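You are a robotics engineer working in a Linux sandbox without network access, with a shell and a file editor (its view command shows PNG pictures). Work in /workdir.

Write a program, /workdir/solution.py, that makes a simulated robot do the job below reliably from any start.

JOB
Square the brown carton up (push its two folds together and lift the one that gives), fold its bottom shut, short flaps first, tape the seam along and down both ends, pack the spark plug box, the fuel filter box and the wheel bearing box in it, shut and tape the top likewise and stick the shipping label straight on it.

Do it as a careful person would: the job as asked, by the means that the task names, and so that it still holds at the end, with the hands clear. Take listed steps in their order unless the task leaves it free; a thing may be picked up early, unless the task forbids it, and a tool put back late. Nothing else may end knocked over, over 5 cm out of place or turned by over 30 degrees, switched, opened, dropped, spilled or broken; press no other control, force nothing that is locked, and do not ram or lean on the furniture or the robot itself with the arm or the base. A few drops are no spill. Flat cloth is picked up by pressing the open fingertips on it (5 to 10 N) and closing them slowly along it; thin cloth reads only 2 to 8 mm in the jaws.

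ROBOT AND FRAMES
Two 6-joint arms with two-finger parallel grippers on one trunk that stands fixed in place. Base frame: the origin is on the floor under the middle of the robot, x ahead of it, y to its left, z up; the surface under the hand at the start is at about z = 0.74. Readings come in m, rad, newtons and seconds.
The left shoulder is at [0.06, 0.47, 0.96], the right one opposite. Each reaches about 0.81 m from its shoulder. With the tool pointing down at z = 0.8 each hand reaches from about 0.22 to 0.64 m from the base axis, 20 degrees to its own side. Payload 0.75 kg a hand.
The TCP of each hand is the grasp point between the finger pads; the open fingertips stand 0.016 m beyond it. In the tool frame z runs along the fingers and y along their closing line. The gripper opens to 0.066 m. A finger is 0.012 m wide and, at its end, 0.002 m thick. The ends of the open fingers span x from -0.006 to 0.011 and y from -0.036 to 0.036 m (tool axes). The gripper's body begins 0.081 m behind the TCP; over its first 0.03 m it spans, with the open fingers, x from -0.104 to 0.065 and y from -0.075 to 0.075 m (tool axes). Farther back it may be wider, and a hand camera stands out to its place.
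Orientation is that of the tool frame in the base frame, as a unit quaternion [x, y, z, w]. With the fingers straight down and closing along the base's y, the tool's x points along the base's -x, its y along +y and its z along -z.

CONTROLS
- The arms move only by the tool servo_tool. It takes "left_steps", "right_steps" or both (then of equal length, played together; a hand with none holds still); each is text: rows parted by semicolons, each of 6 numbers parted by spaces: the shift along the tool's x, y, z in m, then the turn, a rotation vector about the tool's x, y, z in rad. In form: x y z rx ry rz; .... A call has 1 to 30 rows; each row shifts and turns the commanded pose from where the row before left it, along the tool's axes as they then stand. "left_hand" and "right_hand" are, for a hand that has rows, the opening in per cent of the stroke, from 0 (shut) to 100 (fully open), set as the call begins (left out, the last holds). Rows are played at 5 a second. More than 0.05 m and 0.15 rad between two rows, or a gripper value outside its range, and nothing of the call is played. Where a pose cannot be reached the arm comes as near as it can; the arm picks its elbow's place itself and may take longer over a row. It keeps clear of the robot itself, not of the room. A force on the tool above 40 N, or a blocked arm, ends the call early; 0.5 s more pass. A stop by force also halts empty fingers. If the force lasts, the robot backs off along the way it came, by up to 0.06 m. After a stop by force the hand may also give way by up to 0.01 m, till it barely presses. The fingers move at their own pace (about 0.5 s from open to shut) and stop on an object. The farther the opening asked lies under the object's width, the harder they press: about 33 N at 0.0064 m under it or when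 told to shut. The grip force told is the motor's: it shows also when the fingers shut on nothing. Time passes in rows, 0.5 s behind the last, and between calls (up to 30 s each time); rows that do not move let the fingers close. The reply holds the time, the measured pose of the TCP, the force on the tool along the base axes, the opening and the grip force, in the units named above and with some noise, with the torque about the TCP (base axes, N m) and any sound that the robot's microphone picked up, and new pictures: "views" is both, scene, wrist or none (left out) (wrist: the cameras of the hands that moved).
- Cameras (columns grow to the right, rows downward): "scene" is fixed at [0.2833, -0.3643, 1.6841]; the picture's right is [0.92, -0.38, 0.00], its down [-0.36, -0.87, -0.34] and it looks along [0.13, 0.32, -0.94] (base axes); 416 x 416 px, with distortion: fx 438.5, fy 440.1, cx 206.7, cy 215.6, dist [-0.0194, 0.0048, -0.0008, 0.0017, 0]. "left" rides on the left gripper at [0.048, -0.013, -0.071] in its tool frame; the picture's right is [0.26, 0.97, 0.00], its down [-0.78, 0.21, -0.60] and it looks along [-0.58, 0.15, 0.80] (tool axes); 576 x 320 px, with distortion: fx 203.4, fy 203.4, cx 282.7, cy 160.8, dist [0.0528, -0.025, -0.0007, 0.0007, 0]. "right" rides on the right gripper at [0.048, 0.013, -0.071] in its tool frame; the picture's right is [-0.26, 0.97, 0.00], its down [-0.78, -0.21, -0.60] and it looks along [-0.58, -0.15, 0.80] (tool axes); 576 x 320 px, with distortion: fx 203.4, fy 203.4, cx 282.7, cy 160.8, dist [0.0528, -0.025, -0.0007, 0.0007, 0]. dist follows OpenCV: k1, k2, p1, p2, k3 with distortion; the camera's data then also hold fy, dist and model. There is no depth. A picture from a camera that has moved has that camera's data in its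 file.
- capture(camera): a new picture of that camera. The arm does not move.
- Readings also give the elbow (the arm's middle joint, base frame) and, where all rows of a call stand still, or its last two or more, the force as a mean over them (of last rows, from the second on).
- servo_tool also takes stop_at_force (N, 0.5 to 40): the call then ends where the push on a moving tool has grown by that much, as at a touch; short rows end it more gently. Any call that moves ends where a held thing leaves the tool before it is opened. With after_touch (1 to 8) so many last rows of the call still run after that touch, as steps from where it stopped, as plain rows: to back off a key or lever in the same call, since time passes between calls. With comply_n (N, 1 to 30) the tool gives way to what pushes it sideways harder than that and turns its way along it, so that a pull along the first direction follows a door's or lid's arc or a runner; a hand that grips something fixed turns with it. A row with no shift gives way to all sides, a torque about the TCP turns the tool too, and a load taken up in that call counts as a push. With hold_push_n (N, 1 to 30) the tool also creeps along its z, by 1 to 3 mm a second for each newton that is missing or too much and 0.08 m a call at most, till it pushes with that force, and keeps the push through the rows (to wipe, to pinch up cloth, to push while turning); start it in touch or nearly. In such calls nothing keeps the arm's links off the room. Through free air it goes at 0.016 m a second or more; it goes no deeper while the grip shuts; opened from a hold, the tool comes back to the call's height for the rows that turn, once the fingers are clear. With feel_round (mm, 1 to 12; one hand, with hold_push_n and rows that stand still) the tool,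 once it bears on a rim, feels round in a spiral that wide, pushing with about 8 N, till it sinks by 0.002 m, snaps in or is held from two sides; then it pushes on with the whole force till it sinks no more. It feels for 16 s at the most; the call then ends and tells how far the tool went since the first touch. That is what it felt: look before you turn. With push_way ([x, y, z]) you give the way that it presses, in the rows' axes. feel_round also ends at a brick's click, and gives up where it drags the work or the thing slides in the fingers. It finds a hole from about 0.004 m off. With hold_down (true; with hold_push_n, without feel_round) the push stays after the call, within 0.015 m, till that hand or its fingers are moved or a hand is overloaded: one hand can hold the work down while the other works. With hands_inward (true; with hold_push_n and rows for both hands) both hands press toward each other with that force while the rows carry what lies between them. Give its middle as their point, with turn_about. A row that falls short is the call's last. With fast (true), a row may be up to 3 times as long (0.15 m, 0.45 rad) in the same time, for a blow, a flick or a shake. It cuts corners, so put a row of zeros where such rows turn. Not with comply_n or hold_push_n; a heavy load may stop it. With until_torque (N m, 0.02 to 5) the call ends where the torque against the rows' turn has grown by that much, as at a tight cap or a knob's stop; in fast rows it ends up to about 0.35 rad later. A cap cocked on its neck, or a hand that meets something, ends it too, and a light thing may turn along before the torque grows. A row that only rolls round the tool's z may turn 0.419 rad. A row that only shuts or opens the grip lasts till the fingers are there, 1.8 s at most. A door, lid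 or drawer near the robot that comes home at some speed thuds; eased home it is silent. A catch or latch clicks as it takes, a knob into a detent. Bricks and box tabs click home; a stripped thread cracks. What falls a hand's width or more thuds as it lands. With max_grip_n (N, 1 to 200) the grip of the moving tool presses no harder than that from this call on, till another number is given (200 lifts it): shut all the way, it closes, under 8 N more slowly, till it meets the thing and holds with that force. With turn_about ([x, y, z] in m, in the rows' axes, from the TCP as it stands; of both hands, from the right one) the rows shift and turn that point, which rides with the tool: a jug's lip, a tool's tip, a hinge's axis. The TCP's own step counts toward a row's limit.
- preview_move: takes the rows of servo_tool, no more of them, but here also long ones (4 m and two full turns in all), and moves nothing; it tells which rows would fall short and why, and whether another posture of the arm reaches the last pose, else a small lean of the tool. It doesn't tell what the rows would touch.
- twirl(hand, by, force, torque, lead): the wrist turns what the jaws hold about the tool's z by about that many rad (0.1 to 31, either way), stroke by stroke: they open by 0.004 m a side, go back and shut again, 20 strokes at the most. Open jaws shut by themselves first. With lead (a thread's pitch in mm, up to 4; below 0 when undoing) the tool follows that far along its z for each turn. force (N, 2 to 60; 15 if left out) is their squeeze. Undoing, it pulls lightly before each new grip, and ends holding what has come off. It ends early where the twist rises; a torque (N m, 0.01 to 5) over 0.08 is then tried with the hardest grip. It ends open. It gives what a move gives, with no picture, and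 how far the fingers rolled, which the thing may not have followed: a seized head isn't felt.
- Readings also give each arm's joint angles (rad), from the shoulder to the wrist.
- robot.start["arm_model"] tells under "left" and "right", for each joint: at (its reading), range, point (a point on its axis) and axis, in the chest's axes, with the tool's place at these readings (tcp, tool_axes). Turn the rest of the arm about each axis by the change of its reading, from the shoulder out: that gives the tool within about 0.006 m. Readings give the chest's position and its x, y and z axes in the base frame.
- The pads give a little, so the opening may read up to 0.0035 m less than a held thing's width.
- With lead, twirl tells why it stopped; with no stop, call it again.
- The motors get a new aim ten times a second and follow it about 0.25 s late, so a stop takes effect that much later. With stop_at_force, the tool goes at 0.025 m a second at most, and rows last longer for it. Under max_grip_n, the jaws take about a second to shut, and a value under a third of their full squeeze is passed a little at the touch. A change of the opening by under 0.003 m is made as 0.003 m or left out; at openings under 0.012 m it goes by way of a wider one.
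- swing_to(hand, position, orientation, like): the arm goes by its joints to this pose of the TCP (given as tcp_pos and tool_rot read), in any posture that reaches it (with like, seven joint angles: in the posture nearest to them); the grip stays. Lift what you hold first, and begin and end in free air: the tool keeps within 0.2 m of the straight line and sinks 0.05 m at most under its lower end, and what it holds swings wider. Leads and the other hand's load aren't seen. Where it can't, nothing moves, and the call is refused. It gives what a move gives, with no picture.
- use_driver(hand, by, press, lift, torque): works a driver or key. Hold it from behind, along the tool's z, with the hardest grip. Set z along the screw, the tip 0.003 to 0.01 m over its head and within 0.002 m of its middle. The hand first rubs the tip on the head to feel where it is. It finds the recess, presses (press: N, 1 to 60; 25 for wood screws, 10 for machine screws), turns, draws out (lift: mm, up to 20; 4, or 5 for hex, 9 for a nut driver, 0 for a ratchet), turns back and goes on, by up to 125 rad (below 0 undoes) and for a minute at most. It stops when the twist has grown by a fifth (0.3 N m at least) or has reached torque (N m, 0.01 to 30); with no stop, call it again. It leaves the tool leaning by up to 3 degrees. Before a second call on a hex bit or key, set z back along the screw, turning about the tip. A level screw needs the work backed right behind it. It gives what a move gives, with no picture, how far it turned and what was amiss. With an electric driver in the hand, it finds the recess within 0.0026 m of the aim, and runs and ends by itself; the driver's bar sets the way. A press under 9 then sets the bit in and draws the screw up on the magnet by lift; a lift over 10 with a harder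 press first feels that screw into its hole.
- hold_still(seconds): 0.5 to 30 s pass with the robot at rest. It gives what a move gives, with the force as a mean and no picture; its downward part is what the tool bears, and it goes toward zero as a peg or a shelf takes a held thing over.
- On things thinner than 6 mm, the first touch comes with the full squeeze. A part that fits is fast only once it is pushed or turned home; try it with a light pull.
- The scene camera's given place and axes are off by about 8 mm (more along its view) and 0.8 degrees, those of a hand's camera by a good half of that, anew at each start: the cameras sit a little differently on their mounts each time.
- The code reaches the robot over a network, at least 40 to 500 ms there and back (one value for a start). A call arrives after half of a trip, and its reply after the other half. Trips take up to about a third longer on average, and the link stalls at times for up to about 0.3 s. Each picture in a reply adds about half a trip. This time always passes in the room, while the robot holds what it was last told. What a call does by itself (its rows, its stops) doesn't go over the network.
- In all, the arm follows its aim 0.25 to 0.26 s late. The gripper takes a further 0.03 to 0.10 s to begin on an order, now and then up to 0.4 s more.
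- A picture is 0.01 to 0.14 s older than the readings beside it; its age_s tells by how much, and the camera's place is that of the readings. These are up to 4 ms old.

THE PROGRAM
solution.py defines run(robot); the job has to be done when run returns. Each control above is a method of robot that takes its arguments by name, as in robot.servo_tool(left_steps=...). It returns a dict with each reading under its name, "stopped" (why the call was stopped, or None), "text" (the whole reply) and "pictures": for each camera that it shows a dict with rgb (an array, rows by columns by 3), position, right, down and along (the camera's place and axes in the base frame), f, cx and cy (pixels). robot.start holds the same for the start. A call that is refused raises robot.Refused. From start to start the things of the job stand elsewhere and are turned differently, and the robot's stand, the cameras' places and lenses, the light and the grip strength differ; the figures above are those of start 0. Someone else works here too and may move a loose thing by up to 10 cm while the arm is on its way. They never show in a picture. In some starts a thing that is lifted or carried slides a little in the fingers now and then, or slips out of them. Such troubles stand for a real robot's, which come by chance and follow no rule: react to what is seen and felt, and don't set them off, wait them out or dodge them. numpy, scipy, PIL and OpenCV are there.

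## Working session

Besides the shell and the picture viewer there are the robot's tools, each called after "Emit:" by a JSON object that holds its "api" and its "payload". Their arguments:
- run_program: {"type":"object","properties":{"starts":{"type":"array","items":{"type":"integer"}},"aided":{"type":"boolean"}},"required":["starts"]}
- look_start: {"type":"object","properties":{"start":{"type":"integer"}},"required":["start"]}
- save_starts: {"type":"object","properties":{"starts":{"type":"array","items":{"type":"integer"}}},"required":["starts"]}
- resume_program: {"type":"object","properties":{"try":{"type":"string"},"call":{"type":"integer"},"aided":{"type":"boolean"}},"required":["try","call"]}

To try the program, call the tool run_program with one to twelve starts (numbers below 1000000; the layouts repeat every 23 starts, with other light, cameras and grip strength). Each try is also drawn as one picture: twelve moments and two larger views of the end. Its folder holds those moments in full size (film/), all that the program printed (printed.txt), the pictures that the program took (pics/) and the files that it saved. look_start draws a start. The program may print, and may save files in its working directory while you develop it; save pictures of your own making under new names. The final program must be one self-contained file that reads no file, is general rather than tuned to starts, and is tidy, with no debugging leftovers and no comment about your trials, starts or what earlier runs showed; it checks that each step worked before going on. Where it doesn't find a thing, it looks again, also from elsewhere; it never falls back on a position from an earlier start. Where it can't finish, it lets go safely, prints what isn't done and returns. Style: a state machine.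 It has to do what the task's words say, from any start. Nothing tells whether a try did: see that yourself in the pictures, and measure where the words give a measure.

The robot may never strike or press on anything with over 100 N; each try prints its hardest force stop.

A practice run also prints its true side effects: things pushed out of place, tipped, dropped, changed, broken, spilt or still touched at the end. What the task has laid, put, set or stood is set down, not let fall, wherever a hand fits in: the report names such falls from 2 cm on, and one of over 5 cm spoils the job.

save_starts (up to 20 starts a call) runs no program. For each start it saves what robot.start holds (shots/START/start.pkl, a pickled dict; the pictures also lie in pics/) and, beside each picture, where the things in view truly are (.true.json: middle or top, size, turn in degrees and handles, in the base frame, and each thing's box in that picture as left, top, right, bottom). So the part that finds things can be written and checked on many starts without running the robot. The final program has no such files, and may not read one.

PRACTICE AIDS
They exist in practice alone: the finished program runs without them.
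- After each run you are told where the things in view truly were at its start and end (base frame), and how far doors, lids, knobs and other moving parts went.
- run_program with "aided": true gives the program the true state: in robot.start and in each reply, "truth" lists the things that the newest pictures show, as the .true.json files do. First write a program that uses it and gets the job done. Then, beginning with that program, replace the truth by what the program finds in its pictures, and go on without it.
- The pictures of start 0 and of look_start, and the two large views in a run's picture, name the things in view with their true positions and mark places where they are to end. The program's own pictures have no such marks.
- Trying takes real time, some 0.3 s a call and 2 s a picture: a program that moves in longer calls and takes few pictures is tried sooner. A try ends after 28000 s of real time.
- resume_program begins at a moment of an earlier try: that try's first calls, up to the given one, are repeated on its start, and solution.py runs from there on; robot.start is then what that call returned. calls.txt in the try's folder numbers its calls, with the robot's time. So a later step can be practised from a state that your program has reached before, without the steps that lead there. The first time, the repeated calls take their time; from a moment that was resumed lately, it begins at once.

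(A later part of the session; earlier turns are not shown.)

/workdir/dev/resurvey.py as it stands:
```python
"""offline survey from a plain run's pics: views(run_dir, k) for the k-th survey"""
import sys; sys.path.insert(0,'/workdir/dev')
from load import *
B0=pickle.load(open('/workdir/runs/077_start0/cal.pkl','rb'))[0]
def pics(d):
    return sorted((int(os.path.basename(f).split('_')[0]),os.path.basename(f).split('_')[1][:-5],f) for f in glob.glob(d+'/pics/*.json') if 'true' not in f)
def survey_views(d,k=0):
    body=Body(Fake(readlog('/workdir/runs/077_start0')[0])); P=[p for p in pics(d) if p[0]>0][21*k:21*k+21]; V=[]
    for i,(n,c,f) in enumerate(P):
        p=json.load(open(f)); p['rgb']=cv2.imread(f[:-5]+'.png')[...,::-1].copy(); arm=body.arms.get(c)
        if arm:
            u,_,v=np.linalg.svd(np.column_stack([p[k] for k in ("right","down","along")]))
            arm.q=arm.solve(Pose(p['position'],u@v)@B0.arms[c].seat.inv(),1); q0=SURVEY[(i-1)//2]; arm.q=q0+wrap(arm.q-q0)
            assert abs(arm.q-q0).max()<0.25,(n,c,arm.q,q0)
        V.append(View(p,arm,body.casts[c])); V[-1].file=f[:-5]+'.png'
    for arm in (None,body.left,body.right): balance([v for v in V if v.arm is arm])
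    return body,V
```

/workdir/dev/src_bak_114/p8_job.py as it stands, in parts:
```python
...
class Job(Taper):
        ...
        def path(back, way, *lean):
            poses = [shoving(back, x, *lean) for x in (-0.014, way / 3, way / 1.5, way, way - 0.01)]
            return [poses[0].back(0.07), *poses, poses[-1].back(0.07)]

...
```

Emit:
{"api": "run_program", "payload": {"starts": [223,224,225,226,227,228,229,230,232,233,234,235], "aided": false}}

```text
start 223: the program ran to its end; ended at 1029 s after 635 calls; force stops 0; side effects: none; picture: runs/130_start223/film.png
truly, at the start (base frame, m): spark plug box middle [0.36, -0.302, 0.759], turned -90.0 degrees; brown carton inside top [0.443, 0.101, 0.818], turned -92.0 degrees; fuel filter box middle [0.436, -0.327, 0.763], turned -90.0 degrees; wheel bearing box middle [0.44, -0.217, 0.758], turned -90.0 degrees; shipping label middle [0.565, -0.292, 0.821], turned -90.0 degrees; spares board middle [0.485, -0.272, 0.743], turned -90.0 degrees; brown carton left bottom flap middle [0.404, 0.138, 0.748], turned to 0.0 degrees (shut 90.0, open 0.0); brown carton front bottom flap middle [0.399, 0.103, 0.742], turned to 0.0 degrees (shut 90.0, open 0.0); brown carton back bottom flap middle [0.394, -0.047, 0.751], turned to 0.0 degrees (shut 90.0, open 0.0); label feeder middle [0.591, -0.292, 0.783], turned -90.0 degrees; brown carton left wall middle [0.489, 0.135, 0.748], turned to 2.0 degrees (shut 90.0, open 0.0); brown carton right bottom flap middle [0.397, -0.082, 0.744], turned to -0.0 degrees (shut 90.0, open 0.0); brown carton back wall middle [0.483, -0.05, 0.751], turned to 178.0 degrees (shut 90.0, open 0.0); brown carton left top flap middle [0.574, 0.132, 0.748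], turned to 0.0 degrees (shut 90.0, open 0.0); brown carton front top flap middle [0.577, 0.096, 0.742], turned to 0.0 degrees (shut 90.0, open 0.0); brown carton back top flap middle [0.572, -0.053, 0.751], turned to 0.0 degrees (shut 90.0, open 0.0)
truly, at the end (base frame, m): brown carton middle [0.369, 0.118, 0.792], turned 42.0 degrees; shipping label middle [0.444, 0.04, 0.845], turned -47.0 degrees; red tape gun middle [0.475, 0.33, 0.775], turned -5.0 degrees; tape gun board middle [0.482, 0.329, 0.743], turned -94.0 degrees
truly, parts that move: brown carton left bottom flap turns from 90 (shut) to 0 (open) degrees: 0 at the start, 0 to 153.3 on the way, 89.9 at the end; brown carton front bottom flap turns from 90 (shut) to 0 (open) degrees: 0 at the start, -44.1 to 90.3 on the way, 90.1 at the end; brown carton back bottom flap turns from 90 (shut) to 0 (open) degrees: 0 at the start, -45.2 to 90.3 on the way, 90.1 at the end; brown carton left wall turns from 90 (shut) to 0 (open) degrees: 2 at the start, 2 to 135 on the way, 88.2 at the end; brown carton right bottom flap turns from 90 (shut) to 0 (open) degrees: -0 at the start, -0 to 152.3 on the way, 89.8 at the end; brown carton back wall turns from 90 (shut) to 0 (open) degrees: 178 at the start, 45 to 178 on the way, 91.8 at the end; brown carton left top flap turns from 90 (shut) to 0 (open) degrees: 0 at the start, 0 to 152.6 on the way, 90 at the end; brown carton front top flap turns from 90 (shut) to 0 (open) degrees: 0 at the start, -115.9 to 90.3 on the way, 90.3 at the end
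The job is done.

start 224: the program ran to its end; ended at 917 s after 617 calls; force stops 0; side effects: none; picture: runs/130_start224/film.png
truly, at the start (base frame, m): spark plug box middle [0.357, -0.323, 0.759], turned -88.0 degrees; brown carton inside top [0.392, 0.097, 0.818], turned -85.0 degrees; fuel filter box middle [0.433, -0.346, 0.763], turned -88.0 degrees; wheel bearing box middle [0.434, -0.236, 0.758], turned -88.0 degrees; shipping label middle [0.562, -0.306, 0.821], turned -88.0 degrees; brown carton front bottom flap middle [0.348, 0.093, 0.742], turned to 0.0 degrees (shut 90.0, open 0.0); brown carton left bottom flap middle [0.349, 0.128, 0.748], turned to 0.0 degrees (shut 90.0, open 0.0); brown carton back bottom flap middle [0.362, -0.057, 0.751], turned to 0.0 degrees (shut 90.0, open 0.0); brown carton left wall middle [0.434, 0.136, 0.748], turned to 2.0 degrees (shut 90.0, open 0.0); brown carton back wall middle [0.45, -0.049, 0.751], turned to 178.0 degrees (shut 90.0, open 0.0); brown carton front top flap middle [0.525, 0.109, 0.742], turned to 0.0 degrees (shut 90.0, open 0.0); brown carton left top flap middle [0.518, 0.143, 0.748], turned to 0.0 degrees (shut 90.0, open 0.0); brown carton back top flap middle [0.539, -0.041, 0.751], turned to 0.0 degrees (shut 90.0, open 0.0); spares board middle [0.481, -0.289, 0.743], turned -88.0 degrees; label feeder middle [0.588, -0.305, 0.783], turned -88.0 degrees; red tape gun middle [0.532, 0.342, 0.775], turned 9.0 degrees
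truly, at the end (base frame, m): brown carton middle [0.375, 0.121, 0.792], turned 42.0 degrees; shipping label middle [0.449, 0.038, 0.845], turned -47.0 degrees; red tape gun middle [0.529, 0.342, 0.775], turned 9.0 degrees; spares board middle [0.481, -0.289, 0.743], turned -88.0 degrees; tape gun board middle [0.533, 0.342, 0.743], turned -81.0 degrees
truly, parts that move: brown carton front bottom flap turns from 90 (shut) to 0 (open) degrees: 0 at the start, -41.9 to 90.3 on the way, 90.1 at the end; brown carton left bottom flap turns from 90 (shut) to 0 (open) degrees: 0 at the start, 0 to 153.6 on the way, 89.9 at the end; brown carton back bottom flap turns from 90 (shut) to 0 (open) degrees: 0 at the start, -42.5 to 90.3 on the way, 90 at the end; brown carton left wall turns from 90 (shut) to 0 (open) degrees: 2 at the start, 2 to 135 on the way, 88.8 at the end; brown carton back wall turns from 90 (shut) to 0 (open) degrees: 178 at the start, 45 to 178 on the way, 91.2 at the end; brown carton front top flap turns from 90 (shut) to 0 (open) degrees: 0 at the start, -114.4 to 90.3 on the way, 90.3 at the end; brown carton left top flap turns from 90 (shut) to 0 (open) degrees: 0 at the start, 0 to 152.9 on the way, 90 at the end; brown carton back top flap turns from 90 (shut) to 0 (open) degrees: 0 at the start, -113 to 90.3 on the way, 90.3 at the end
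The job is done.

start 225: the program ran to its end; ended at 1113 s after 630 calls; force stops 0; side effects: none; picture: runs/130_start225/film.png
truly, at the start (base frame, m): spark plug box middle [0.295, -0.321, 0.759], turned -88.0 degrees; brown carton inside top [0.361, 0.114, 0.818], turned -102.0 degrees; fuel filter box middle [0.371, -0.343, 0.763], turned -88.0 degrees; wheel bearing box middle [0.371, -0.233, 0.758], turned -88.0 degrees; shipping label middle [0.499, -0.302, 0.821], turned -88.0 degrees; brown carton back bottom flap middle [0.286, -0.023, 0.751], turned to 0.0 degrees (shut 90.0, open 0.0); brown carton front bottom flap middle [0.318, 0.123, 0.742], turned to 0.0 degrees (shut 90.0, open 0.0); brown carton back wall middle [0.373, -0.042, 0.751], turned to 178.0 degrees (shut 90.0, open 0.0); brown carton left bottom flap middle [0.329, 0.157, 0.748], turned to 0.0 degrees (shut 90.0, open 0.0); spares board middle [0.418, -0.286, 0.743], turned -88.0 degrees; brown carton left wall middle [0.412, 0.139, 0.748], turned to 2.0 degrees (shut 90.0, open 0.0); brown carton back top flap middle [0.46, -0.061, 0.751], turned to 0.0 degrees (shut 90.0, open 0.0); label feeder middle [0.525, -0.301, 0.783], turned -88.0 degrees; brown carton front top flap middle [0.492, 0.085, 0.742], turned to 0.0 degrees (shut 90.0, open 0.0); brown carton left top flap middle [0.495, 0.12, 0.748], turned to 0.0 degrees (shut 90.0, open 0.0)
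truly, at the end (base frame, m): brown carton middle [0.368, 0.119, 0.792], turned 42.0 degrees; shipping label middle [0.447, 0.037, 0.845], turned -47.0 degrees; red tape gun middle [0.5, 0.346, 0.775], turned 2.0 degrees; spares board middle [0.419, -0.285, 0.743], turned -88.0 degrees; tape gun board middle [0.503, 0.344, 0.743], turned -88.0 degrees; label feeder middle [0.526, -0.301, 0.783], turned -88.0 degrees
truly, parts that move: brown carton back bottom flap turns from 90 (shut) to 0 (open) degrees: 0 at the start, -42.3 to 90.3 on the way, 90 at the end; brown carton front bottom flap turns from 90 (shut) to 0 (open) degrees: 0 at the start, -46.1 to 90.3 on the way, 90.1 at the end; brown carton back wall turns from 90 (shut) to 0 (open) degrees: 178 at the start, 45 to 178 on the way, 92.2 at the end; brown carton left bottom flap turns from 90 (shut) to 0 (open) degrees: 0 at the start, 0 to 153.1 on the way, 89.8 at the end; brown carton left wall turns from 90 (shut) to 0 (open) degrees: 2 at the start, 2 to 135 on the way, 87.8 at the end; brown carton back top flap turns from 90 (shut) to 0 (open) degrees: 0 at the start, -114.2 to 90.3 on the way, 90.3 at the end; brown carton front top flap turns from 90 (shut) to 0 (open) degrees: 0 at the start, -113 to 90.3 on the way, 90.3 at the end; brown carton left top flap turns from 90 (shut) to 0 (open) degrees: 0 at the start, 0 to 153.2 on the way, 90 at the end
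The job is done.

start 226: the program ran to its end; ended at 1057 s after 625 calls; force stops 0; side effects: none; picture: runs/130_start226/film.png
truly, at the start (base frame, m): brown carton middle [0.392, 0.107, 0.742], turned -86.0 degrees; spark plug box middle [0.305, -0.31, 0.759], turned -91.0 degrees; brown carton inside top [0.347, 0.103, 0.818], turned -86.0 degrees; fuel filter box middle [0.379, -0.336, 0.763], turned -91.0 degrees; wheel bearing box middle [0.386, -0.226, 0.758], turned -91.0 degrees; shipping label middle [0.51, -0.304, 0.821], turned -91.0 degrees; label feeder middle [0.536, -0.305, 0.783], turned -91.0 degrees; spares board middle [0.43, -0.282, 0.743], turned -91.0 degrees; brown carton back bottom flap middle [0.315, -0.049, 0.751], turned to 0.0 degrees (shut 90.0, open 0.0); brown carton front bottom flap middle [0.303, 0.1, 0.742], turned to 0.0 degrees (shut 90.0, open 0.0); brown carton left bottom flap middle [0.305, 0.135, 0.748], turned to 0.0 degrees (shut 90.0, open 0.0); brown carton back wall middle [0.403, -0.043, 0.751], turned to 178.0 degrees (shut 90.0, open 0.0); brown carton left wall middle [0.389, 0.142, 0.748], turned to 2.0 degrees (shut 90.0, open 0.0); brown carton right wall middle [0.406, -0.078, 0.744], turned to 2.0 degrees (shut 90.0, open 0.0); brown carton back top flap middle [0.492, -0.036, 0.751], turned to 0.0 degrees (shut 90.0, open 0.0); brown carton right top flap middle [0.491, -0.071, 0.744], turned to -0.0 degrees (shut 90.0, open 0.0)
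truly, at the end (base frame, m): brown carton middle [0.364, 0.128, 0.792], turned 44.0 degrees; shipping label middle [0.443, 0.047, 0.845], turned -47.0 degrees; spares board middle [0.431, -0.282, 0.743], turned -91.0 degrees; label feeder middle [0.537, -0.304, 0.783], turned -91.0 degrees; red tape gun middle [0.548, 0.34, 0.775], turned 8.0 degrees
truly, parts that move: brown carton back bottom flap turns from 90 (shut) to 0 (open) degrees: 0 at the start, -40.9 to 90.3 on the way, 90 at the end; brown carton front bottom flap turns from 90 (shut) to 0 (open) degrees: 0 at the start, -43.1 to 90.3 on the way, 90.1 at the end; brown carton left bottom flap turns from 90 (shut) to 0 (open) degrees: 0 at the start, 0 to 153.1 on the way, 89.9 at the end; brown carton back wall turns from 90 (shut) to 0 (open) degrees: 178 at the start, 45 to 178 on the way, 91.9 at the end; brown carton left wall turns from 90 (shut) to 0 (open) degrees: 2 at the start, 2 to 135 on the way, 88.1 at the end; brown carton right wall turns from 90 (shut) to 0 (open) degrees: 2 at the start, 2 to 135 on the way, 88.1 at the end; brown carton back top flap turns from 90 (shut) to 0 (open) degrees: 0 at the start, -114 to 90.3 on the way, 90.3 at the end; brown carton right top flap turns from 90 (shut) to 0 (open) degrees: -0 at the start, -0 to 149.1 on the way, 90 at the end
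The job is done.

start 227: the program ran to its end; ended at 1099 s after 580 calls; force stops 0; side effects: none; picture: runs/130_start227/film.png
truly, at the start (base frame, m): spark plug box middle [0.355, -0.325, 0.759], turned -90.0 degrees; brown carton inside top [0.42, 0.105, 0.818], turned -90.0 degrees; fuel filter box middle [0.43, -0.35, 0.763], turned -90.0 degrees; wheel bearing box middle [0.435, -0.24, 0.758], turned -90.0 degrees; shipping label middle [0.56, -0.315, 0.821], turned -90.0 degrees; spares board middle [0.48, -0.295, 0.743], turned -90.0 degrees; brown carton back bottom flap middle [0.376, -0.045, 0.751], turned to 0.0 degrees (shut 90.0, open 0.0); brown carton back wall middle [0.465, -0.045, 0.751], turned to 178.0 degrees (shut 90.0, open 0.0); brown carton left bottom flap middle [0.38, 0.14, 0.748], turned to 0.0 degrees (shut 90.0, open 0.0); label feeder middle [0.586, -0.315, 0.783], turned -90.0 degrees; brown carton front bottom flap middle [0.376, 0.105, 0.742], turned to 0.0 degrees (shut 90.0, open 0.0); brown carton back top flap middle [0.554, -0.045, 0.751], turned to 0.0 degrees (shut 90.0, open 0.0); brown carton left wall middle [0.465, 0.14, 0.748], turned to 2.0 degrees (shut 90.0, open 0.0); brown carton left top flap middle [0.55, 0.14, 0.748], turned to 0.0 degrees (shut 90.0, open 0.0); brown carton front top flap middle [0.554, 0.105, 0.742], turned to 0.0 degrees (shut 90.0, open 0.0); red tape gun middle [0.479, 0.34, 0.775], turned 0.0 degrees
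truly, at the end (base frame, m): brown carton middle [0.37, 0.12, 0.792], turned 43.0 degrees; shipping label middle [0.447, 0.037, 0.845], turned -47.0 degrees; red tape gun middle [0.476, 0.341, 0.775], turned -2.0 degrees; tape gun board middle [0.48, 0.34, 0.743], turned -90.0 degrees; spares board middle [0.48, -0.295, 0.743], turned -90.0 degrees
truly, parts that move: brown carton back bottom flap turns from 90 (shut) to 0 (open) degrees: 0 at the start, -42.5 to 90.3 on the way, 90.1 at the end; brown carton back wall turns from 90 (shut) to 0 (open) degrees: 178 at the start, 45 to 178 on the way, 91.7 at the end; brown carton left bottom flap turns from 90 (shut) to 0 (open) degrees: 0 at the start, 0 to 153.8 on the way, 89.9 at the end; brown carton front bottom flap turns from 90 (shut) to 0 (open) degrees: 0 at the start, -44.7 to 90.3 on the way, 90.1 at the end; brown carton back top flap turns from 90 (shut) to 0 (open) degrees: 0 at the start, -114.2 to 90.3 on the way, 90.3 at the end; brown carton left wall turns from 90 (shut) to 0 (open) degrees: 2 at the start, 2 to 135 on the way, 88.3 at the end; brown carton left top flap turns from 90 (shut) to 0 (open) degrees: 0 at the start, 0 to 152.8 on the way, 90 at the end; brown carton front top flap turns from 90 (shut) to 0 (open) degrees: 0 at the start, -114.8 to 90.3 on the way, 90.3 at the end
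The job is done.

start 228: the program ran to its end; ended at 963 s after 611 calls; force stops 0; side effects: none; picture: runs/130_start228/film.png
truly, at the start (base frame, m): spark plug box middle [0.355, -0.325, 0.759], turned -90.0 degrees; brown carton inside top [0.42, 0.105, 0.818], turned -90.0 degrees; fuel filter box middle [0.43, -0.35, 0.763], turned -90.0 degrees; wheel bearing box middle [0.435, -0.24, 0.758], turned -90.0 degrees; shipping label middle [0.56, -0.315, 0.821], turned -90.0 degrees; spares board middle [0.48, -0.295, 0.743], turned -90.0 degrees; brown carton back bottom flap middle [0.376, -0.045, 0.751], turned to 0.0 degrees (shut 90.0, open 0.0); brown carton front bottom flap middle [0.376, 0.105, 0.742], turned to 0.0 degrees (shut 90.0, open 0.0); brown carton left bottom flap middle [0.38, 0.14, 0.748], turned to 0.0 degrees (shut 90.0, open 0.0); brown carton back wall middle [0.465, -0.045, 0.751], turned to 178.0 degrees (shut 90.0, open 0.0); label feeder middle [0.586, -0.315, 0.783], turned -90.0 degrees; brown carton left wall middle [0.465, 0.14, 0.748], turned to 2.0 degrees (shut 90.0, open 0.0); brown carton back top flap middle [0.554, -0.045, 0.751], turned to 0.0 degrees (shut 90.0, open 0.0); brown carton left top flap middle [0.55, 0.14, 0.748], turned to 0.0 degrees (shut 90.0, open 0.0); brown carton front top flap middle [0.554, 0.105, 0.742], turned to 0.0 degrees (shut 90.0, open 0.0)
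truly, at the end (base frame, m): brown carton middle [0.37, 0.122, 0.792], turned 42.0 degrees; shipping label middle [0.445, 0.043, 0.845], turned -46.0 degrees; red tape gun middle [0.476, 0.341, 0.775], turned 0.0 degrees; tape gun board middle [0.48, 0.34, 0.743], turned -90.0 degrees; spares board middle [0.48, -0.295, 0.743], turned -90.0 degrees
truly, parts that move: brown carton back bottom flap turns from 90 (shut) to 0 (open) degrees: 0 at the start, -42.1 to 90.3 on the way, 90.1 at the end; brown carton front bottom flap turns from 90 (shut) to 0 (open) degrees: 0 at the start, -44.7 to 90.3 on the way, 90.1 at the end; brown carton left bottom flap turns from 90 (shut) to 0 (open) degrees: 0 at the start, 0 to 153.3 on the way, 89.9 at the end; brown carton back wall turns from 90 (shut) to 0 (open) degrees: 178 at the start, 45 to 178 on the way, 91.2 at the end; brown carton left wall turns from 90 (shut) to 0 (open) degrees: 2 at the start, 2 to 135 on the way, 88.8 at the end; brown carton back top flap turns from 90 (shut) to 0 (open) degrees: 0 at the start, -114.7 to 90.3 on the way, 90.3 at the end; brown carton left top flap turns from 90 (shut) to 0 (open) degrees: 0 at the start, 0 to 152.9 on the way, 90 at the end; brown carton front top flap turns from 90 (shut) to 0 (open) degrees: 0 at the start, -115.4 to 90.3 on the way, 90.3 at the end
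The job is done.

start 229: the program ran to its end; ended at 1063 s after 676 calls; force stops 0; side effects: none; picture: runs/130_start229/film.png
truly, at the start (base frame, m): spark plug box middle [0.355, -0.325, 0.759], turned -90.0 degrees; brown carton inside top [0.42, 0.105, 0.818], turned -90.0 degrees; fuel filter box middle [0.43, -0.35, 0.763], turned -90.0 degrees; wheel bearing box middle [0.435, -0.24, 0.758], turned -90.0 degrees; shipping label middle [0.56, -0.315, 0.821], turned -90.0 degrees; spares board middle [0.48, -0.295, 0.743], turned -90.0 degrees; label feeder middle [0.586, -0.315, 0.783], turned -90.0 degrees; brown carton right wall middle [0.465, -0.08, 0.744], turned to 2.0 degrees (shut 90.0, open 0.0); brown carton right bottom flap middle [0.38, -0.08, 0.744], turned to -0.0 degrees (shut 90.0, open 0.0); brown carton left bottom flap middle [0.38, 0.14, 0.748], turned to 0.0 degrees (shut 90.0, open 0.0); brown carton front bottom flap middle [0.376, 0.105, 0.742], turned to 0.0 degrees (shut 90.0, open 0.0); brown carton back bottom flap middle [0.376, -0.045, 0.751], turned to 0.0 degrees (shut 90.0, open 0.0); brown carton back wall middle [0.465, -0.045, 0.751], turned to 178.0 degrees (shut 90.0, open 0.0); brown carton left wall middle [0.465, 0.14, 0.748], turned to 2.0 degrees (shut 90.0, open 0.0); brown carton back top flap middle [0.554, -0.045, 0.751], turned to 0.0 degrees (shut 90.0, open 0.0); brown carton left top flap middle [0.55, 0.14, 0.748], turned to 0.0 degrees (shut 90.0, open 0.0)
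truly, at the end (base frame, m): brown carton middle [0.369, 0.119, 0.792], turned 43.0 degrees; shipping label middle [0.446, 0.036, 0.845], turned -47.0 degrees; red tape gun middle [0.479, 0.34, 0.775], turned 0.0 degrees; tape gun board middle [0.48, 0.34, 0.743], turned -90.0 degrees; spares board middle [0.48, -0.295, 0.743], turned -90.0 degrees
truly, parts that move: brown carton right wall turns from 90 (shut) to 0 (open) degrees: 2 at the start, 2 to 135 on the way, 88 at the end; brown carton right bottom flap turns from 90 (shut) to 0 (open) degrees: -0 at the start, -0 to 152.7 on the way, 89.7 at the end; brown carton left bottom flap turns from 90 (shut) to 0 (open) degrees: 0 at the start, 0 to 153.5 on the way, 89.9 at the end; brown carton front bottom flap turns from 90 (shut) to 0 (open) degrees: 0 at the start, -43.3 to 90.3 on the way, 90.1 at the end; brown carton back bottom flap turns from 90 (shut) to 0 (open) degrees: 0 at the start, -41.3 to 90.3 on the way, 90.1 at the end; brown carton back wall turns from 90 (shut) to 0 (open) degrees: 178 at the start, 45 to 178 on the way, 92 at the end; brown carton left wall turns from 90 (shut) to 0 (open) degrees: 2 at the start, 2 to 135 on the way, 88 at the end; brown carton back top flap turns from 90 (shut) to 0 (open) degrees: 0 at the start, -115.5 to 90.3 on the way, 90.3 at the end
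In square: the flat carton was lifted as a whole.
In pack: the move was stopped: stopped in row 1 (right hand): the held thing left the tool; the commanded pose is now the measured one.
The job is done.

start 230: the program ran to its end; ended at 917 s after 618 calls; force stops 0; side effects: none; picture: runs/130_start230/film.png
truly, at the start (base frame, m): spark plug box middle [0.336, -0.331, 0.759], turned -89.0 degrees; brown carton inside top [0.417, 0.08, 0.818], turned -82.0 degrees; fuel filter box middle [0.411, -0.354, 0.763], turned -89.0 degrees; wheel bearing box middle [0.414, -0.244, 0.758], turned -89.0 degrees; shipping label middle [0.541, -0.317, 0.821], turned -89.0 degrees; brown carton left bottom flap middle [0.372, 0.11, 0.748], turned to 0.0 degrees (shut 90.0, open 0.0); brown carton front bottom flap middle [0.373, 0.075, 0.742], turned to 0.0 degrees (shut 90.0, open 0.0); brown carton left wall middle [0.456, 0.121, 0.748], turned to 2.0 degrees (shut 90.0, open 0.0); brown carton back bottom flap middle [0.393, -0.074, 0.751], turned to 0.0 degrees (shut 90.0, open 0.0); spares board middle [0.46, -0.298, 0.743], turned -89.0 degrees; brown carton left top flap middle [0.541, 0.132, 0.748], turned to 0.0 degrees (shut 90.0, open 0.0); label feeder middle [0.567, -0.316, 0.783], turned -89.0 degrees; brown carton back wall middle [0.481, -0.062, 0.751], turned to 178.0 degrees (shut 90.0, open 0.0); brown carton front top flap middle [0.549, 0.098, 0.742], turned to 0.0 degrees (shut 90.0, open 0.0); brown carton back top flap middle [0.569, -0.051, 0.751], turned to 0.0 degrees (shut 90.0, open 0.0); red tape gun middle [0.501, 0.325, 0.775], turned 0.0 degrees
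truly, at the end (base frame, m): brown carton middle [0.368, 0.12, 0.792], turned 42.0 degrees; shipping label middle [0.444, 0.038, 0.845], turned -47.0 degrees; red tape gun middle [0.498, 0.326, 0.775], turned -1.0 degrees; spares board middle [0.461, -0.298, 0.743], turned -89.0 degrees; tape gun board middle [0.503, 0.324, 0.743], turned -90.0 degrees
truly, parts that move: brown carton left bottom flap turns from 90 (shut) to 0 (open) degrees: 0 at the start, 0 to 153.2 on the way, 89.9 at the end; brown carton front bottom flap turns from 90 (shut) to 0 (open) degrees: 0 at the start, -44.9 to 90.3 on the way, 90.1 at the end; brown carton left wall turns from 90 (shut) to 0 (open) degrees: 2 at the start, 2 to 135 on the way, 88.2 at the end; brown carton back bottom flap turns from 90 (shut) to 0 (open) degrees: 0 at the start, -43 to 90.3 on the way, 90 at the end; brown carton left top flap turns from 90 (shut) to 0 (open) degrees: 0 at the start, 0 to 152.6 on the way, 90 at the end; brown carton back wall turns from 90 (shut) to 0 (open) degrees: 178 at the start, 45 to 178 on the way, 91.8 at the end; brown carton front top flap turns from 90 (shut) to 0 (open) degrees: 0 at the start, -114.7 to 90.3 on the way, 90.3 at the end; brown carton back top flap turns from 90 (shut) to 0 (open) degrees: 0 at the start, -114.1 to 90.3 on the way, 90.3 at the end
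The job is done.

start 232: the program ran to its end; ended at 878 s after 580 calls; force stops 0; side effects: none; picture: runs/130_start232/film.png
truly, at the start (base frame, m): spark plug box middle [0.366, -0.309, 0.759], turned -91.0 degrees; brown carton inside top [0.421, 0.121, 0.818], turned -92.0 degrees; fuel filter box middle [0.44, -0.336, 0.763], turned -91.0 degrees; wheel bearing box middle [0.447, -0.226, 0.758], turned -91.0 degrees; shipping label middle [0.571, -0.303, 0.821], turned -91.0 degrees; brown carton left bottom flap middle [0.382, 0.157, 0.748], turned to 0.0 degrees (shut 90.0, open 0.0); brown carton front bottom flap middle [0.377, 0.122, 0.742], turned to 0.0 degrees (shut 90.0, open 0.0); brown carton back bottom flap middle [0.371, -0.027, 0.751], turned to 0.0 degrees (shut 90.0, open 0.0); brown carton left wall middle [0.467, 0.154, 0.748], turned to 2.0 degrees (shut 90.0, open 0.0); brown carton back wall middle [0.46, -0.031, 0.751], turned to 178.0 degrees (shut 90.0, open 0.0); brown carton left top flap middle [0.552, 0.151, 0.748], turned to 0.0 degrees (shut 90.0, open 0.0); brown carton front top flap middle [0.555, 0.116, 0.742], turned to 0.0 degrees (shut 90.0, open 0.0); brown carton back top flap middle [0.549, -0.034, 0.751], turned to 0.0 degrees (shut 90.0, open 0.0); spares board middle [0.491, -0.282, 0.743], turned -91.0 degrees; red tape gun middle [0.551, 0.339, 0.775], turned 1.0 degrees; label feeder middle [0.597, -0.303, 0.783], turned -91.0 degrees
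truly, at the end (base frame, m): brown carton middle [0.359, 0.13, 0.792], turned 45.0 degrees; shipping label middle [0.44, 0.052, 0.845], turned -44.0 degrees; red tape gun middle [0.545, 0.338, 0.775], turned 0.0 degrees
truly, parts that move: brown carton left bottom flap turns from 90 (shut) to 0 (open) degrees: 0 at the start, 0 to 153.5 on the way, 89.9 at the end; brown carton front bottom flap turns from 90 (shut) to 0 (open) degrees: 0 at the start, -44.4 to 90.3 on the way, 90.1 at the end; brown carton back bottom flap turns from 90 (shut) to 0 (open) degrees: 0 at the start, -44.3 to 90.3 on the way, 90 at the end; brown carton left wall turns from 90 (shut) to 0 (open) degrees: 2 at the start, 2 to 135 on the way, 88.1 at the end; brown carton back wall turns from 90 (shut) to 0 (open) degrees: 178 at the start, 45 to 178 on the way, 91.9 at the end; brown carton left top flap turns from 90 (shut) to 0 (open) degrees: 0 at the start, 0 to 152.5 on the way, 90 at the end; brown carton front top flap turns from 90 (shut) to 0 (open) degrees: 0 at the start, -114.8 to 90.3 on the way, 90.3 at the end; brown carton back top flap turns from 90 (shut) to 0 (open) degrees: 0 at the start, -115.1 to 90.3 on the way, 90.3 at the end
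The job is done.

start 233: the program ran to its end; ended at 948 s after 577 calls; force stops 0; side effects: none; picture: runs/130_start233/film.png
truly, at the start (base frame, m): spark plug box middle [0.29, -0.354, 0.759], turned -95.0 degrees; brown carton inside top [0.338, 0.072, 0.818], turned -78.0 degrees; fuel filter box middle [0.363, -0.385, 0.763], turned -95.0 degrees; wheel bearing box middle [0.377, -0.276, 0.758], turned -95.0 degrees; shipping label middle [0.495, -0.361, 0.821], turned -95.0 degrees; brown carton back wall middle [0.413, -0.065, 0.751], turned to 178.0 degrees (shut 90.0, open 0.0); brown carton front bottom flap middle [0.295, 0.063, 0.742], turned to 0.0 degrees (shut 90.0, open 0.0); brown carton back bottom flap middle [0.326, -0.084, 0.751], turned to 0.0 degrees (shut 90.0, open 0.0); brown carton left wall middle [0.375, 0.116, 0.748], turned to 2.0 degrees (shut 90.0, open 0.0); brown carton left bottom flap middle [0.291, 0.098, 0.748], turned to 0.0 degrees (shut 90.0, open 0.0); brown carton right bottom flap middle [0.337, -0.117, 0.744], turned to -0.0 degrees (shut 90.0, open 0.0); brown carton front top flap middle [0.469, 0.1, 0.742], turned to 0.0 degrees (shut 90.0, open 0.0); brown carton back top flap middle [0.5, -0.047, 0.751], turned to 0.0 degrees (shut 90.0, open 0.0); brown carton left top flap middle [0.458, 0.133, 0.748], turned to 0.0 degrees (shut 90.0, open 0.0); spares board middle [0.417, -0.334, 0.743], turned -95.0 degrees; label feeder middle [0.521, -0.363, 0.783], turned -95.0 degrees
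truly, at the end (base frame, m): brown carton middle [0.374, 0.123, 0.792], turned 42.0 degrees; shipping label middle [0.448, 0.04, 0.845], turned -47.0 degrees; spares board middle [0.418, -0.334, 0.743], turned -95.0 degrees; label feeder middle [0.522, -0.363, 0.783], turned -95.0 degrees; red tape gun middle [0.481, 0.304, 0.775], turned 0.0 degrees; tape gun board middle [0.486, 0.306, 0.743], turned -89.0 degrees
truly, parts that move: brown carton back wall turns from 90 (shut) to 0 (open) degrees: 178 at the start, 45 to 178 on the way, 90.4 at the end; brown carton front bottom flap turns from 90 (shut) to 0 (open) degrees: 0 at the start, -41.8 to 90.3 on the way, 90.1 at the end; brown carton back bottom flap turns from 90 (shut) to 0 (open) degrees: 0 at the start, -40.1 to 90.3 on the way, 90.1 at the end; brown carton left wall turns from 90 (shut) to 0 (open) degrees: 2 at the start, 2 to 135 on the way, 89.6 at the end; brown carton left bottom flap turns from 90 (shut) to 0 (open) degrees: 0 at the start, 0 to 153.2 on the way, 89.9 at the end; brown carton right bottom flap turns from 90 (shut) to 0 (open) degrees: -0 at the start, -0 to 152.1 on the way, 89.8 at the end; brown carton front top flap turns from 90 (shut) to 0 (open) degrees: 0 at the start, -114.5 to 90.3 on the way, 90.3 at the end; brown carton back top flap turns from 90 (shut) to 0 (open) degrees: 0 at the start, -113.9 to 90.3 on the way, 90.3 at the end
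The job is done.

start 234: the program ran to its end; ended at 896 s after 625 calls; force stops 0; side effects: none; picture: runs/130_start234/film.png
truly, at the start (base frame, m): spark plug box middle [0.299, -0.354, 0.759], turned -88.0 degrees; brown carton inside top [0.364, 0.077, 0.818], turned -67.0 degrees; fuel filter box middle [0.374, -0.377, 0.763], turned -88.0 degrees; wheel bearing box middle [0.376, -0.267, 0.758], turned -88.0 degrees; shipping label middle [0.503, -0.338, 0.821], turned -88.0 degrees; brown carton left bottom flap middle [0.314, 0.094, 0.748], turned to 0.0 degrees (shut 90.0, open 0.0); brown carton front bottom flap middle [0.323, 0.06, 0.742], turned to 0.0 degrees (shut 90.0, open 0.0); spares board middle [0.423, -0.32, 0.743], turned -88.0 degrees; brown carton left wall middle [0.392, 0.126, 0.748], turned to 2.0 degrees (shut 90.0, open 0.0); brown carton back bottom flap middle [0.381, -0.079, 0.751], turned to 0.0 degrees (shut 90.0, open 0.0); label feeder middle [0.529, -0.337, 0.783], turned -88.0 degrees; brown carton back wall middle [0.463, -0.045, 0.751], turned to 178.0 degrees (shut 90.0, open 0.0); brown carton left top flap middle [0.47, 0.159, 0.748], turned to 0.0 degrees (shut 90.0, open 0.0); brown carton front top flap middle [0.488, 0.128, 0.742], turned to 0.0 degrees (shut 90.0, open 0.0); brown carton back top flap middle [0.545, -0.011, 0.751], turned to 0.0 degrees (shut 90.0, open 0.0); red tape gun middle [0.407, 0.333, 0.775], turned 2.0 degrees
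truly, at the end (base frame, m): brown carton middle [0.366, 0.122, 0.792], turned 43.0 degrees; shipping label middle [0.442, 0.038, 0.845], turned -46.0 degrees; red tape gun middle [0.414, 0.335, 0.775], turned 1.0 degrees; tape gun board middle [0.409, 0.333, 0.743], turned -88.0 degrees; spares board middle [0.423, -0.32, 0.743], turned -88.0 degrees; label feeder middle [0.53, -0.337, 0.783], turned -88.0 degrees
truly, parts that move: brown carton left bottom flap turns from 90 (shut) to 0 (open) degrees: 0 at the start, 0 to 153.2 on the way, 89.9 at the end; brown carton front bottom flap turns from 90 (shut) to 0 (open) degrees: 0 at the start, -41.3 to 90.3 on the way, 90 at the end; brown carton left wall turns from 90 (shut) to 0 (open) degrees: 2 at the start, 2 to 135 on the way, 89.2 at the end; brown carton back bottom flap turns from 90 (shut) to 0 (open) degrees: 0 at the start, -41.9 to 90.3 on the way, 90.2 at the end; brown carton back wall turns from 90 (shut) to 0 (open) degrees: 178 at the start, 45 to 178 on the way, 90.8 at the end; brown carton left top flap turns from 90 (shut) to 0 (open) degrees: 0 at the start, 0 to 153.1 on the way, 90 at the end; brown carton front top flap turns from 90 (shut) to 0 (open) degrees: 0 at the start, -114.6 to 90.3 on the way, 90.3 at the end; brown carton back top flap turns from 90 (shut) to 0 (open) degrees: 0 at the start, -114.1 to 90.3 on the way, 90.3 at the end
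The job is done.

start 235: the program ran to its end; ended at 916 s after 619 calls; force stops 0; side effects: none; picture: runs/130_start235/film.png
truly, at the start (base frame, m): spark plug box middle [0.339, -0.328, 0.759], turned -88.0 degrees; brown carton inside top [0.379, 0.082, 0.818], turned -88.0 degrees; fuel filter box middle [0.415, -0.351, 0.763], turned -88.0 degrees; wheel bearing box middle [0.416, -0.241, 0.758], turned -88.0 degrees; shipping label middle [0.544, -0.312, 0.821], turned -88.0 degrees; brown carton back bottom flap middle [0.34, -0.069, 0.751], turned to 0.0 degrees (shut 90.0, open 0.0); brown carton front bottom flap middle [0.335, 0.081, 0.742], turned to 0.0 degrees (shut 90.0, open 0.0); brown carton left bottom flap middle [0.337, 0.116, 0.748], turned to 0.0 degrees (shut 90.0, open 0.0); brown carton right bottom flap middle [0.345, -0.104, 0.744], turned to -0.0 degrees (shut 90.0, open 0.0); brown carton back wall middle [0.429, -0.066, 0.751], turned to 178.0 degrees (shut 90.0, open 0.0); brown carton left wall middle [0.422, 0.119, 0.748], turned to 2.0 degrees (shut 90.0, open 0.0); label feeder middle [0.57, -0.311, 0.783], turned -88.0 degrees; spares board middle [0.463, -0.294, 0.743], turned -88.0 degrees; brown carton right wall middle [0.43, -0.102, 0.744], turned to 2.0 degrees (shut 90.0, open 0.0); brown carton back top flap middle [0.517, -0.063, 0.751], turned to 0.0 degrees (shut 90.0, open 0.0); brown carton front top flap middle [0.512, 0.087, 0.742], turned to 0.0 degrees (shut 90.0, open 0.0)
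truly, at the end (base frame, m): brown carton middle [0.369, 0.116, 0.792], turned 42.0 degrees; shipping label middle [0.443, 0.033, 0.846], turned -47.0 degrees; spares board middle [0.463, -0.294, 0.743], turned -88.0 degrees; red tape gun middle [0.536, 0.322, 0.775], turned 3.0 degrees
truly, parts that move: brown carton back bottom flap turns from 90 (shut) to 0 (open) degrees: 0 at the start, -44.8 to 90.3 on the way, 90 at the end; brown carton front bottom flap turns from 90 (shut) to 0 (open) degrees: 0 at the start, -44.1 to 90.3 on the way, 90.1 at the end; brown carton left bottom flap turns from 90 (shut) to 0 (open) degrees: 0 at the start, 0 to 153.5 on the way, 89.9 at the end; brown carton right bottom flap turns from 90 (shut) to 0 (open) degrees: -0 at the start, -0 to 152.4 on the way, 89.9 at the end; brown carton back wall turns from 90 (shut) to 0 (open) degrees: 178 at the start, 45 to 178 on the way, 90.8 at the end; brown carton left wall turns from 90 (shut) to 0 (open) degrees: 2 at the start, 2 to 135 on the way, 89.2 at the end; brown carton right wall turns from 90 (shut) to 0 (open) degrees: 2 at the start, 2 to 135 on the way, 89.2 at the end; brown carton back top flap turns from 90 (shut) to 0 (open) degrees: 0 at the start, -112.9 to 90.3 on the way, 90.3 at the end
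The job is done.
```

```bash
cd /workdir; cmp solution.py runs/130_start223/solution.py && echo "solution.py = the one tried in run 130"; python3 dev/verify.py 130 223 224 225 226 227 228 && cp v/a.png v/r130a.png; python3 dev/verify.py 130 229 230 232 233 234 235 && cp v/a.png v/r130b.png; ls -la v/r130*
```

```text
solution.py = the one tried in run 130
-rw-r--r-- 1 agent agent 1951163 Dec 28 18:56 v/r130a.png
-rw-r--r-- 1 agent agent 1997360 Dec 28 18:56 v/r130b.png
```

View /workdir/v/r130a.png

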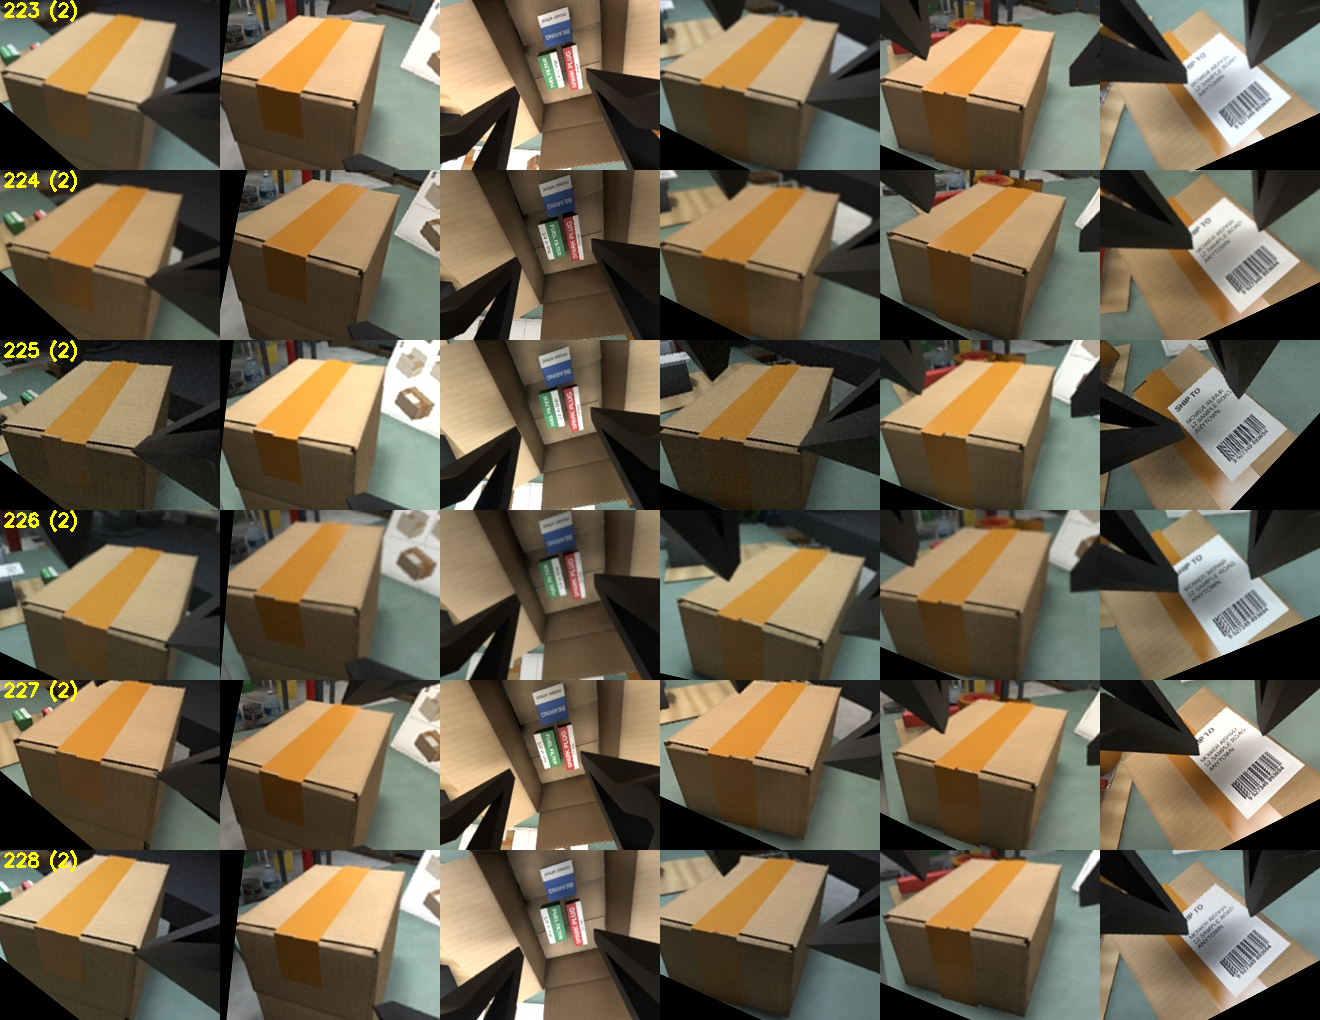

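View /workdir/v/r130b.png

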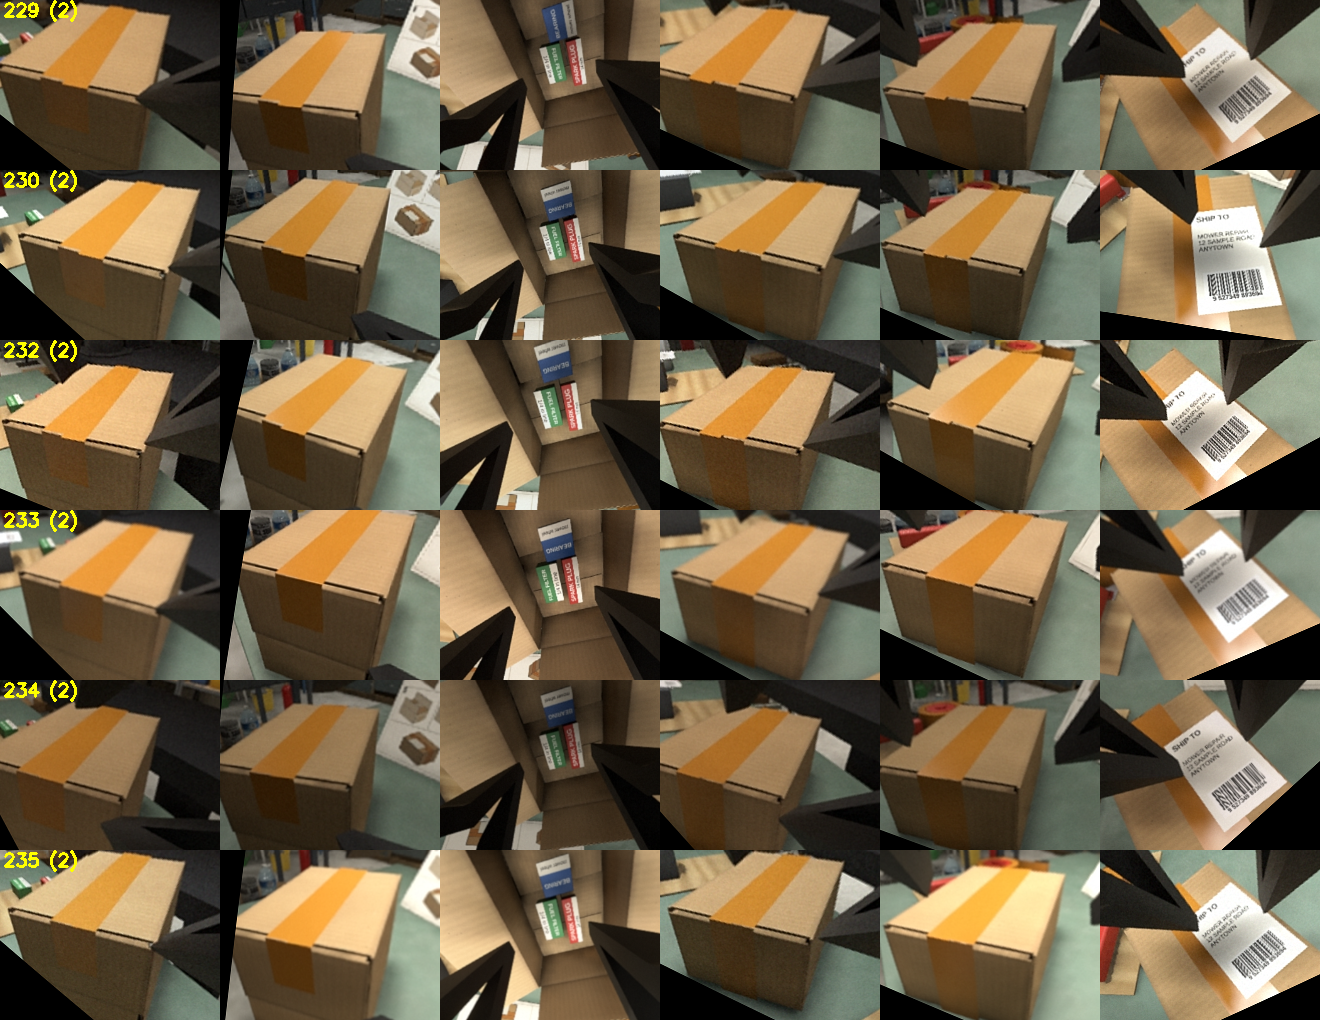

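```bash
cd /workdir; python3 - <<'E'
import cv2,numpy as np,glob,os
a=np.vstack([cv2.imread('v/r130a.png'),cv2.imread('v/r130b.png')])
names=[223,224,225,226,227,228,229,230,232,233,234,235]
tiles=[]
for col in (0,3):
    for i,n in enumerate(names):
        t=cv2.GaussianBlur(a[170*i+50:170*i+170,220*col:220*col+190].astype(np.float32),(0,0),1.3)+3
        rg=np.log(t[...,2]/t[...,1])+0.5*np.log(t[...,1]/t[...,0])
        m=np.median(rg[50:100,20:150]); g=np.clip((rg-m)*500+110,0,255).astype(np.uint8)
        g=cv2.cvtColor(g,cv2.COLOR_GRAY2BGR); cv2.putText(g,'%d %s'%(n,'bottom' if col==0 else 'top'),(3,114),0,0.45,(0,255,255),1); tiles.append(g)
cv2.imwrite('v/a.png',np.vstack([np.hstack(tiles[i:i+6]) for i in range(0,24,6)]))
P=sorted(glob.glob('runs/130_start229/pics/*.png'))
print([os.path.basename(p)[:-4] for p in P if 330<int(os.path.basename(p).split('_')[0])<480])
E
grep -nE "open\(|pickle|truth|json|sys\.|import os|imwrite|imread|TODO|debug|trial|start [0-9]" solution.py; echo "static check done"; grep -n "^import\|^from" solution.py
```

```text
['333_scene', '334_left', '335_right', '345_scene', '346_left', '347_right', '354_scene', '355_left', '356_right', '366_scene', '367_left', '368_right', '375_scene', '376_left', '377_right', '385_scene', '386_left', '387_right', '389_scene', '390_right', '393_scene', '394_right', '402_scene', '403_right', '404_left', '405_right', '412_scene', '413_left', '414_right', '416_scene', '417_right', '420_scene', '421_right', '430_scene', '431_right', '432_left', '433_right', '439_scene', '440_left', '441_right', '443_scene', '444_right', '450_scene', '451_right', '464_scene', '465_right', '467_scene', '468_right', '474_scene', '475_right']
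984:    trials = rng.uniform(-span, span, (2500, 3))
986:        poses = [Pose(thing.pose.p + (x, y, 0), rz(yaw) @ thing.pose.R) for x, y, yaw in trials]
988:        trials = np.vstack([trials[best], np.repeat(trials[best], 25, 0) + rng.normal(0, blur * span, (375, 3))])
989:        trials[:, :2] = np.clip(trials[:, :2], -reach, reach)
static check done
16:import itertools
17:import math
18:from collections import Counter
19:from contextlib import suppress
20:from functools import cached_property, lru_cache
22:import cv2
23:import numpy as np
24:from scipy.interpolate import make_interp_spline
25:from scipy.spatial.distance import cdist
26:from scipy.spatial.transform import Rotation
```

View /workdir/v/a.png

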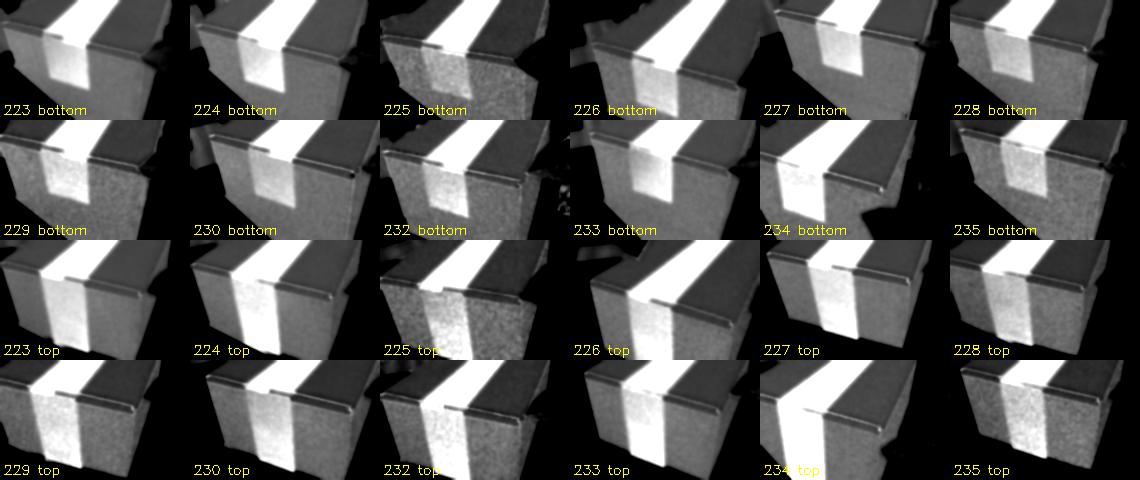

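```bash
cd /workdir; python3 - <<'E'
import cv2,numpy as np,glob,os
P=[p for p in sorted(glob.glob('runs/130_start229/pics/*_right.png')) if 441<=int(os.path.basename(p).split('_')[0])<=505][:12]
ims=[]
for p in P:
    im=cv2.resize((255*(cv2.imread(p)/255.)**0.75).astype(np.uint8),(396,220)); cv2.putText(im,os.path.basename(p),(4,14),0,0.5,(0,255,255),1); ims.append(im)
while len(ims)<12: ims.append(ims[0]*0)
cv2.imwrite('v/a.png',np.vstack([np.hstack(ims[i:i+4]) for i in range(0,12,4)]))
E
```

```text
(no output)
```

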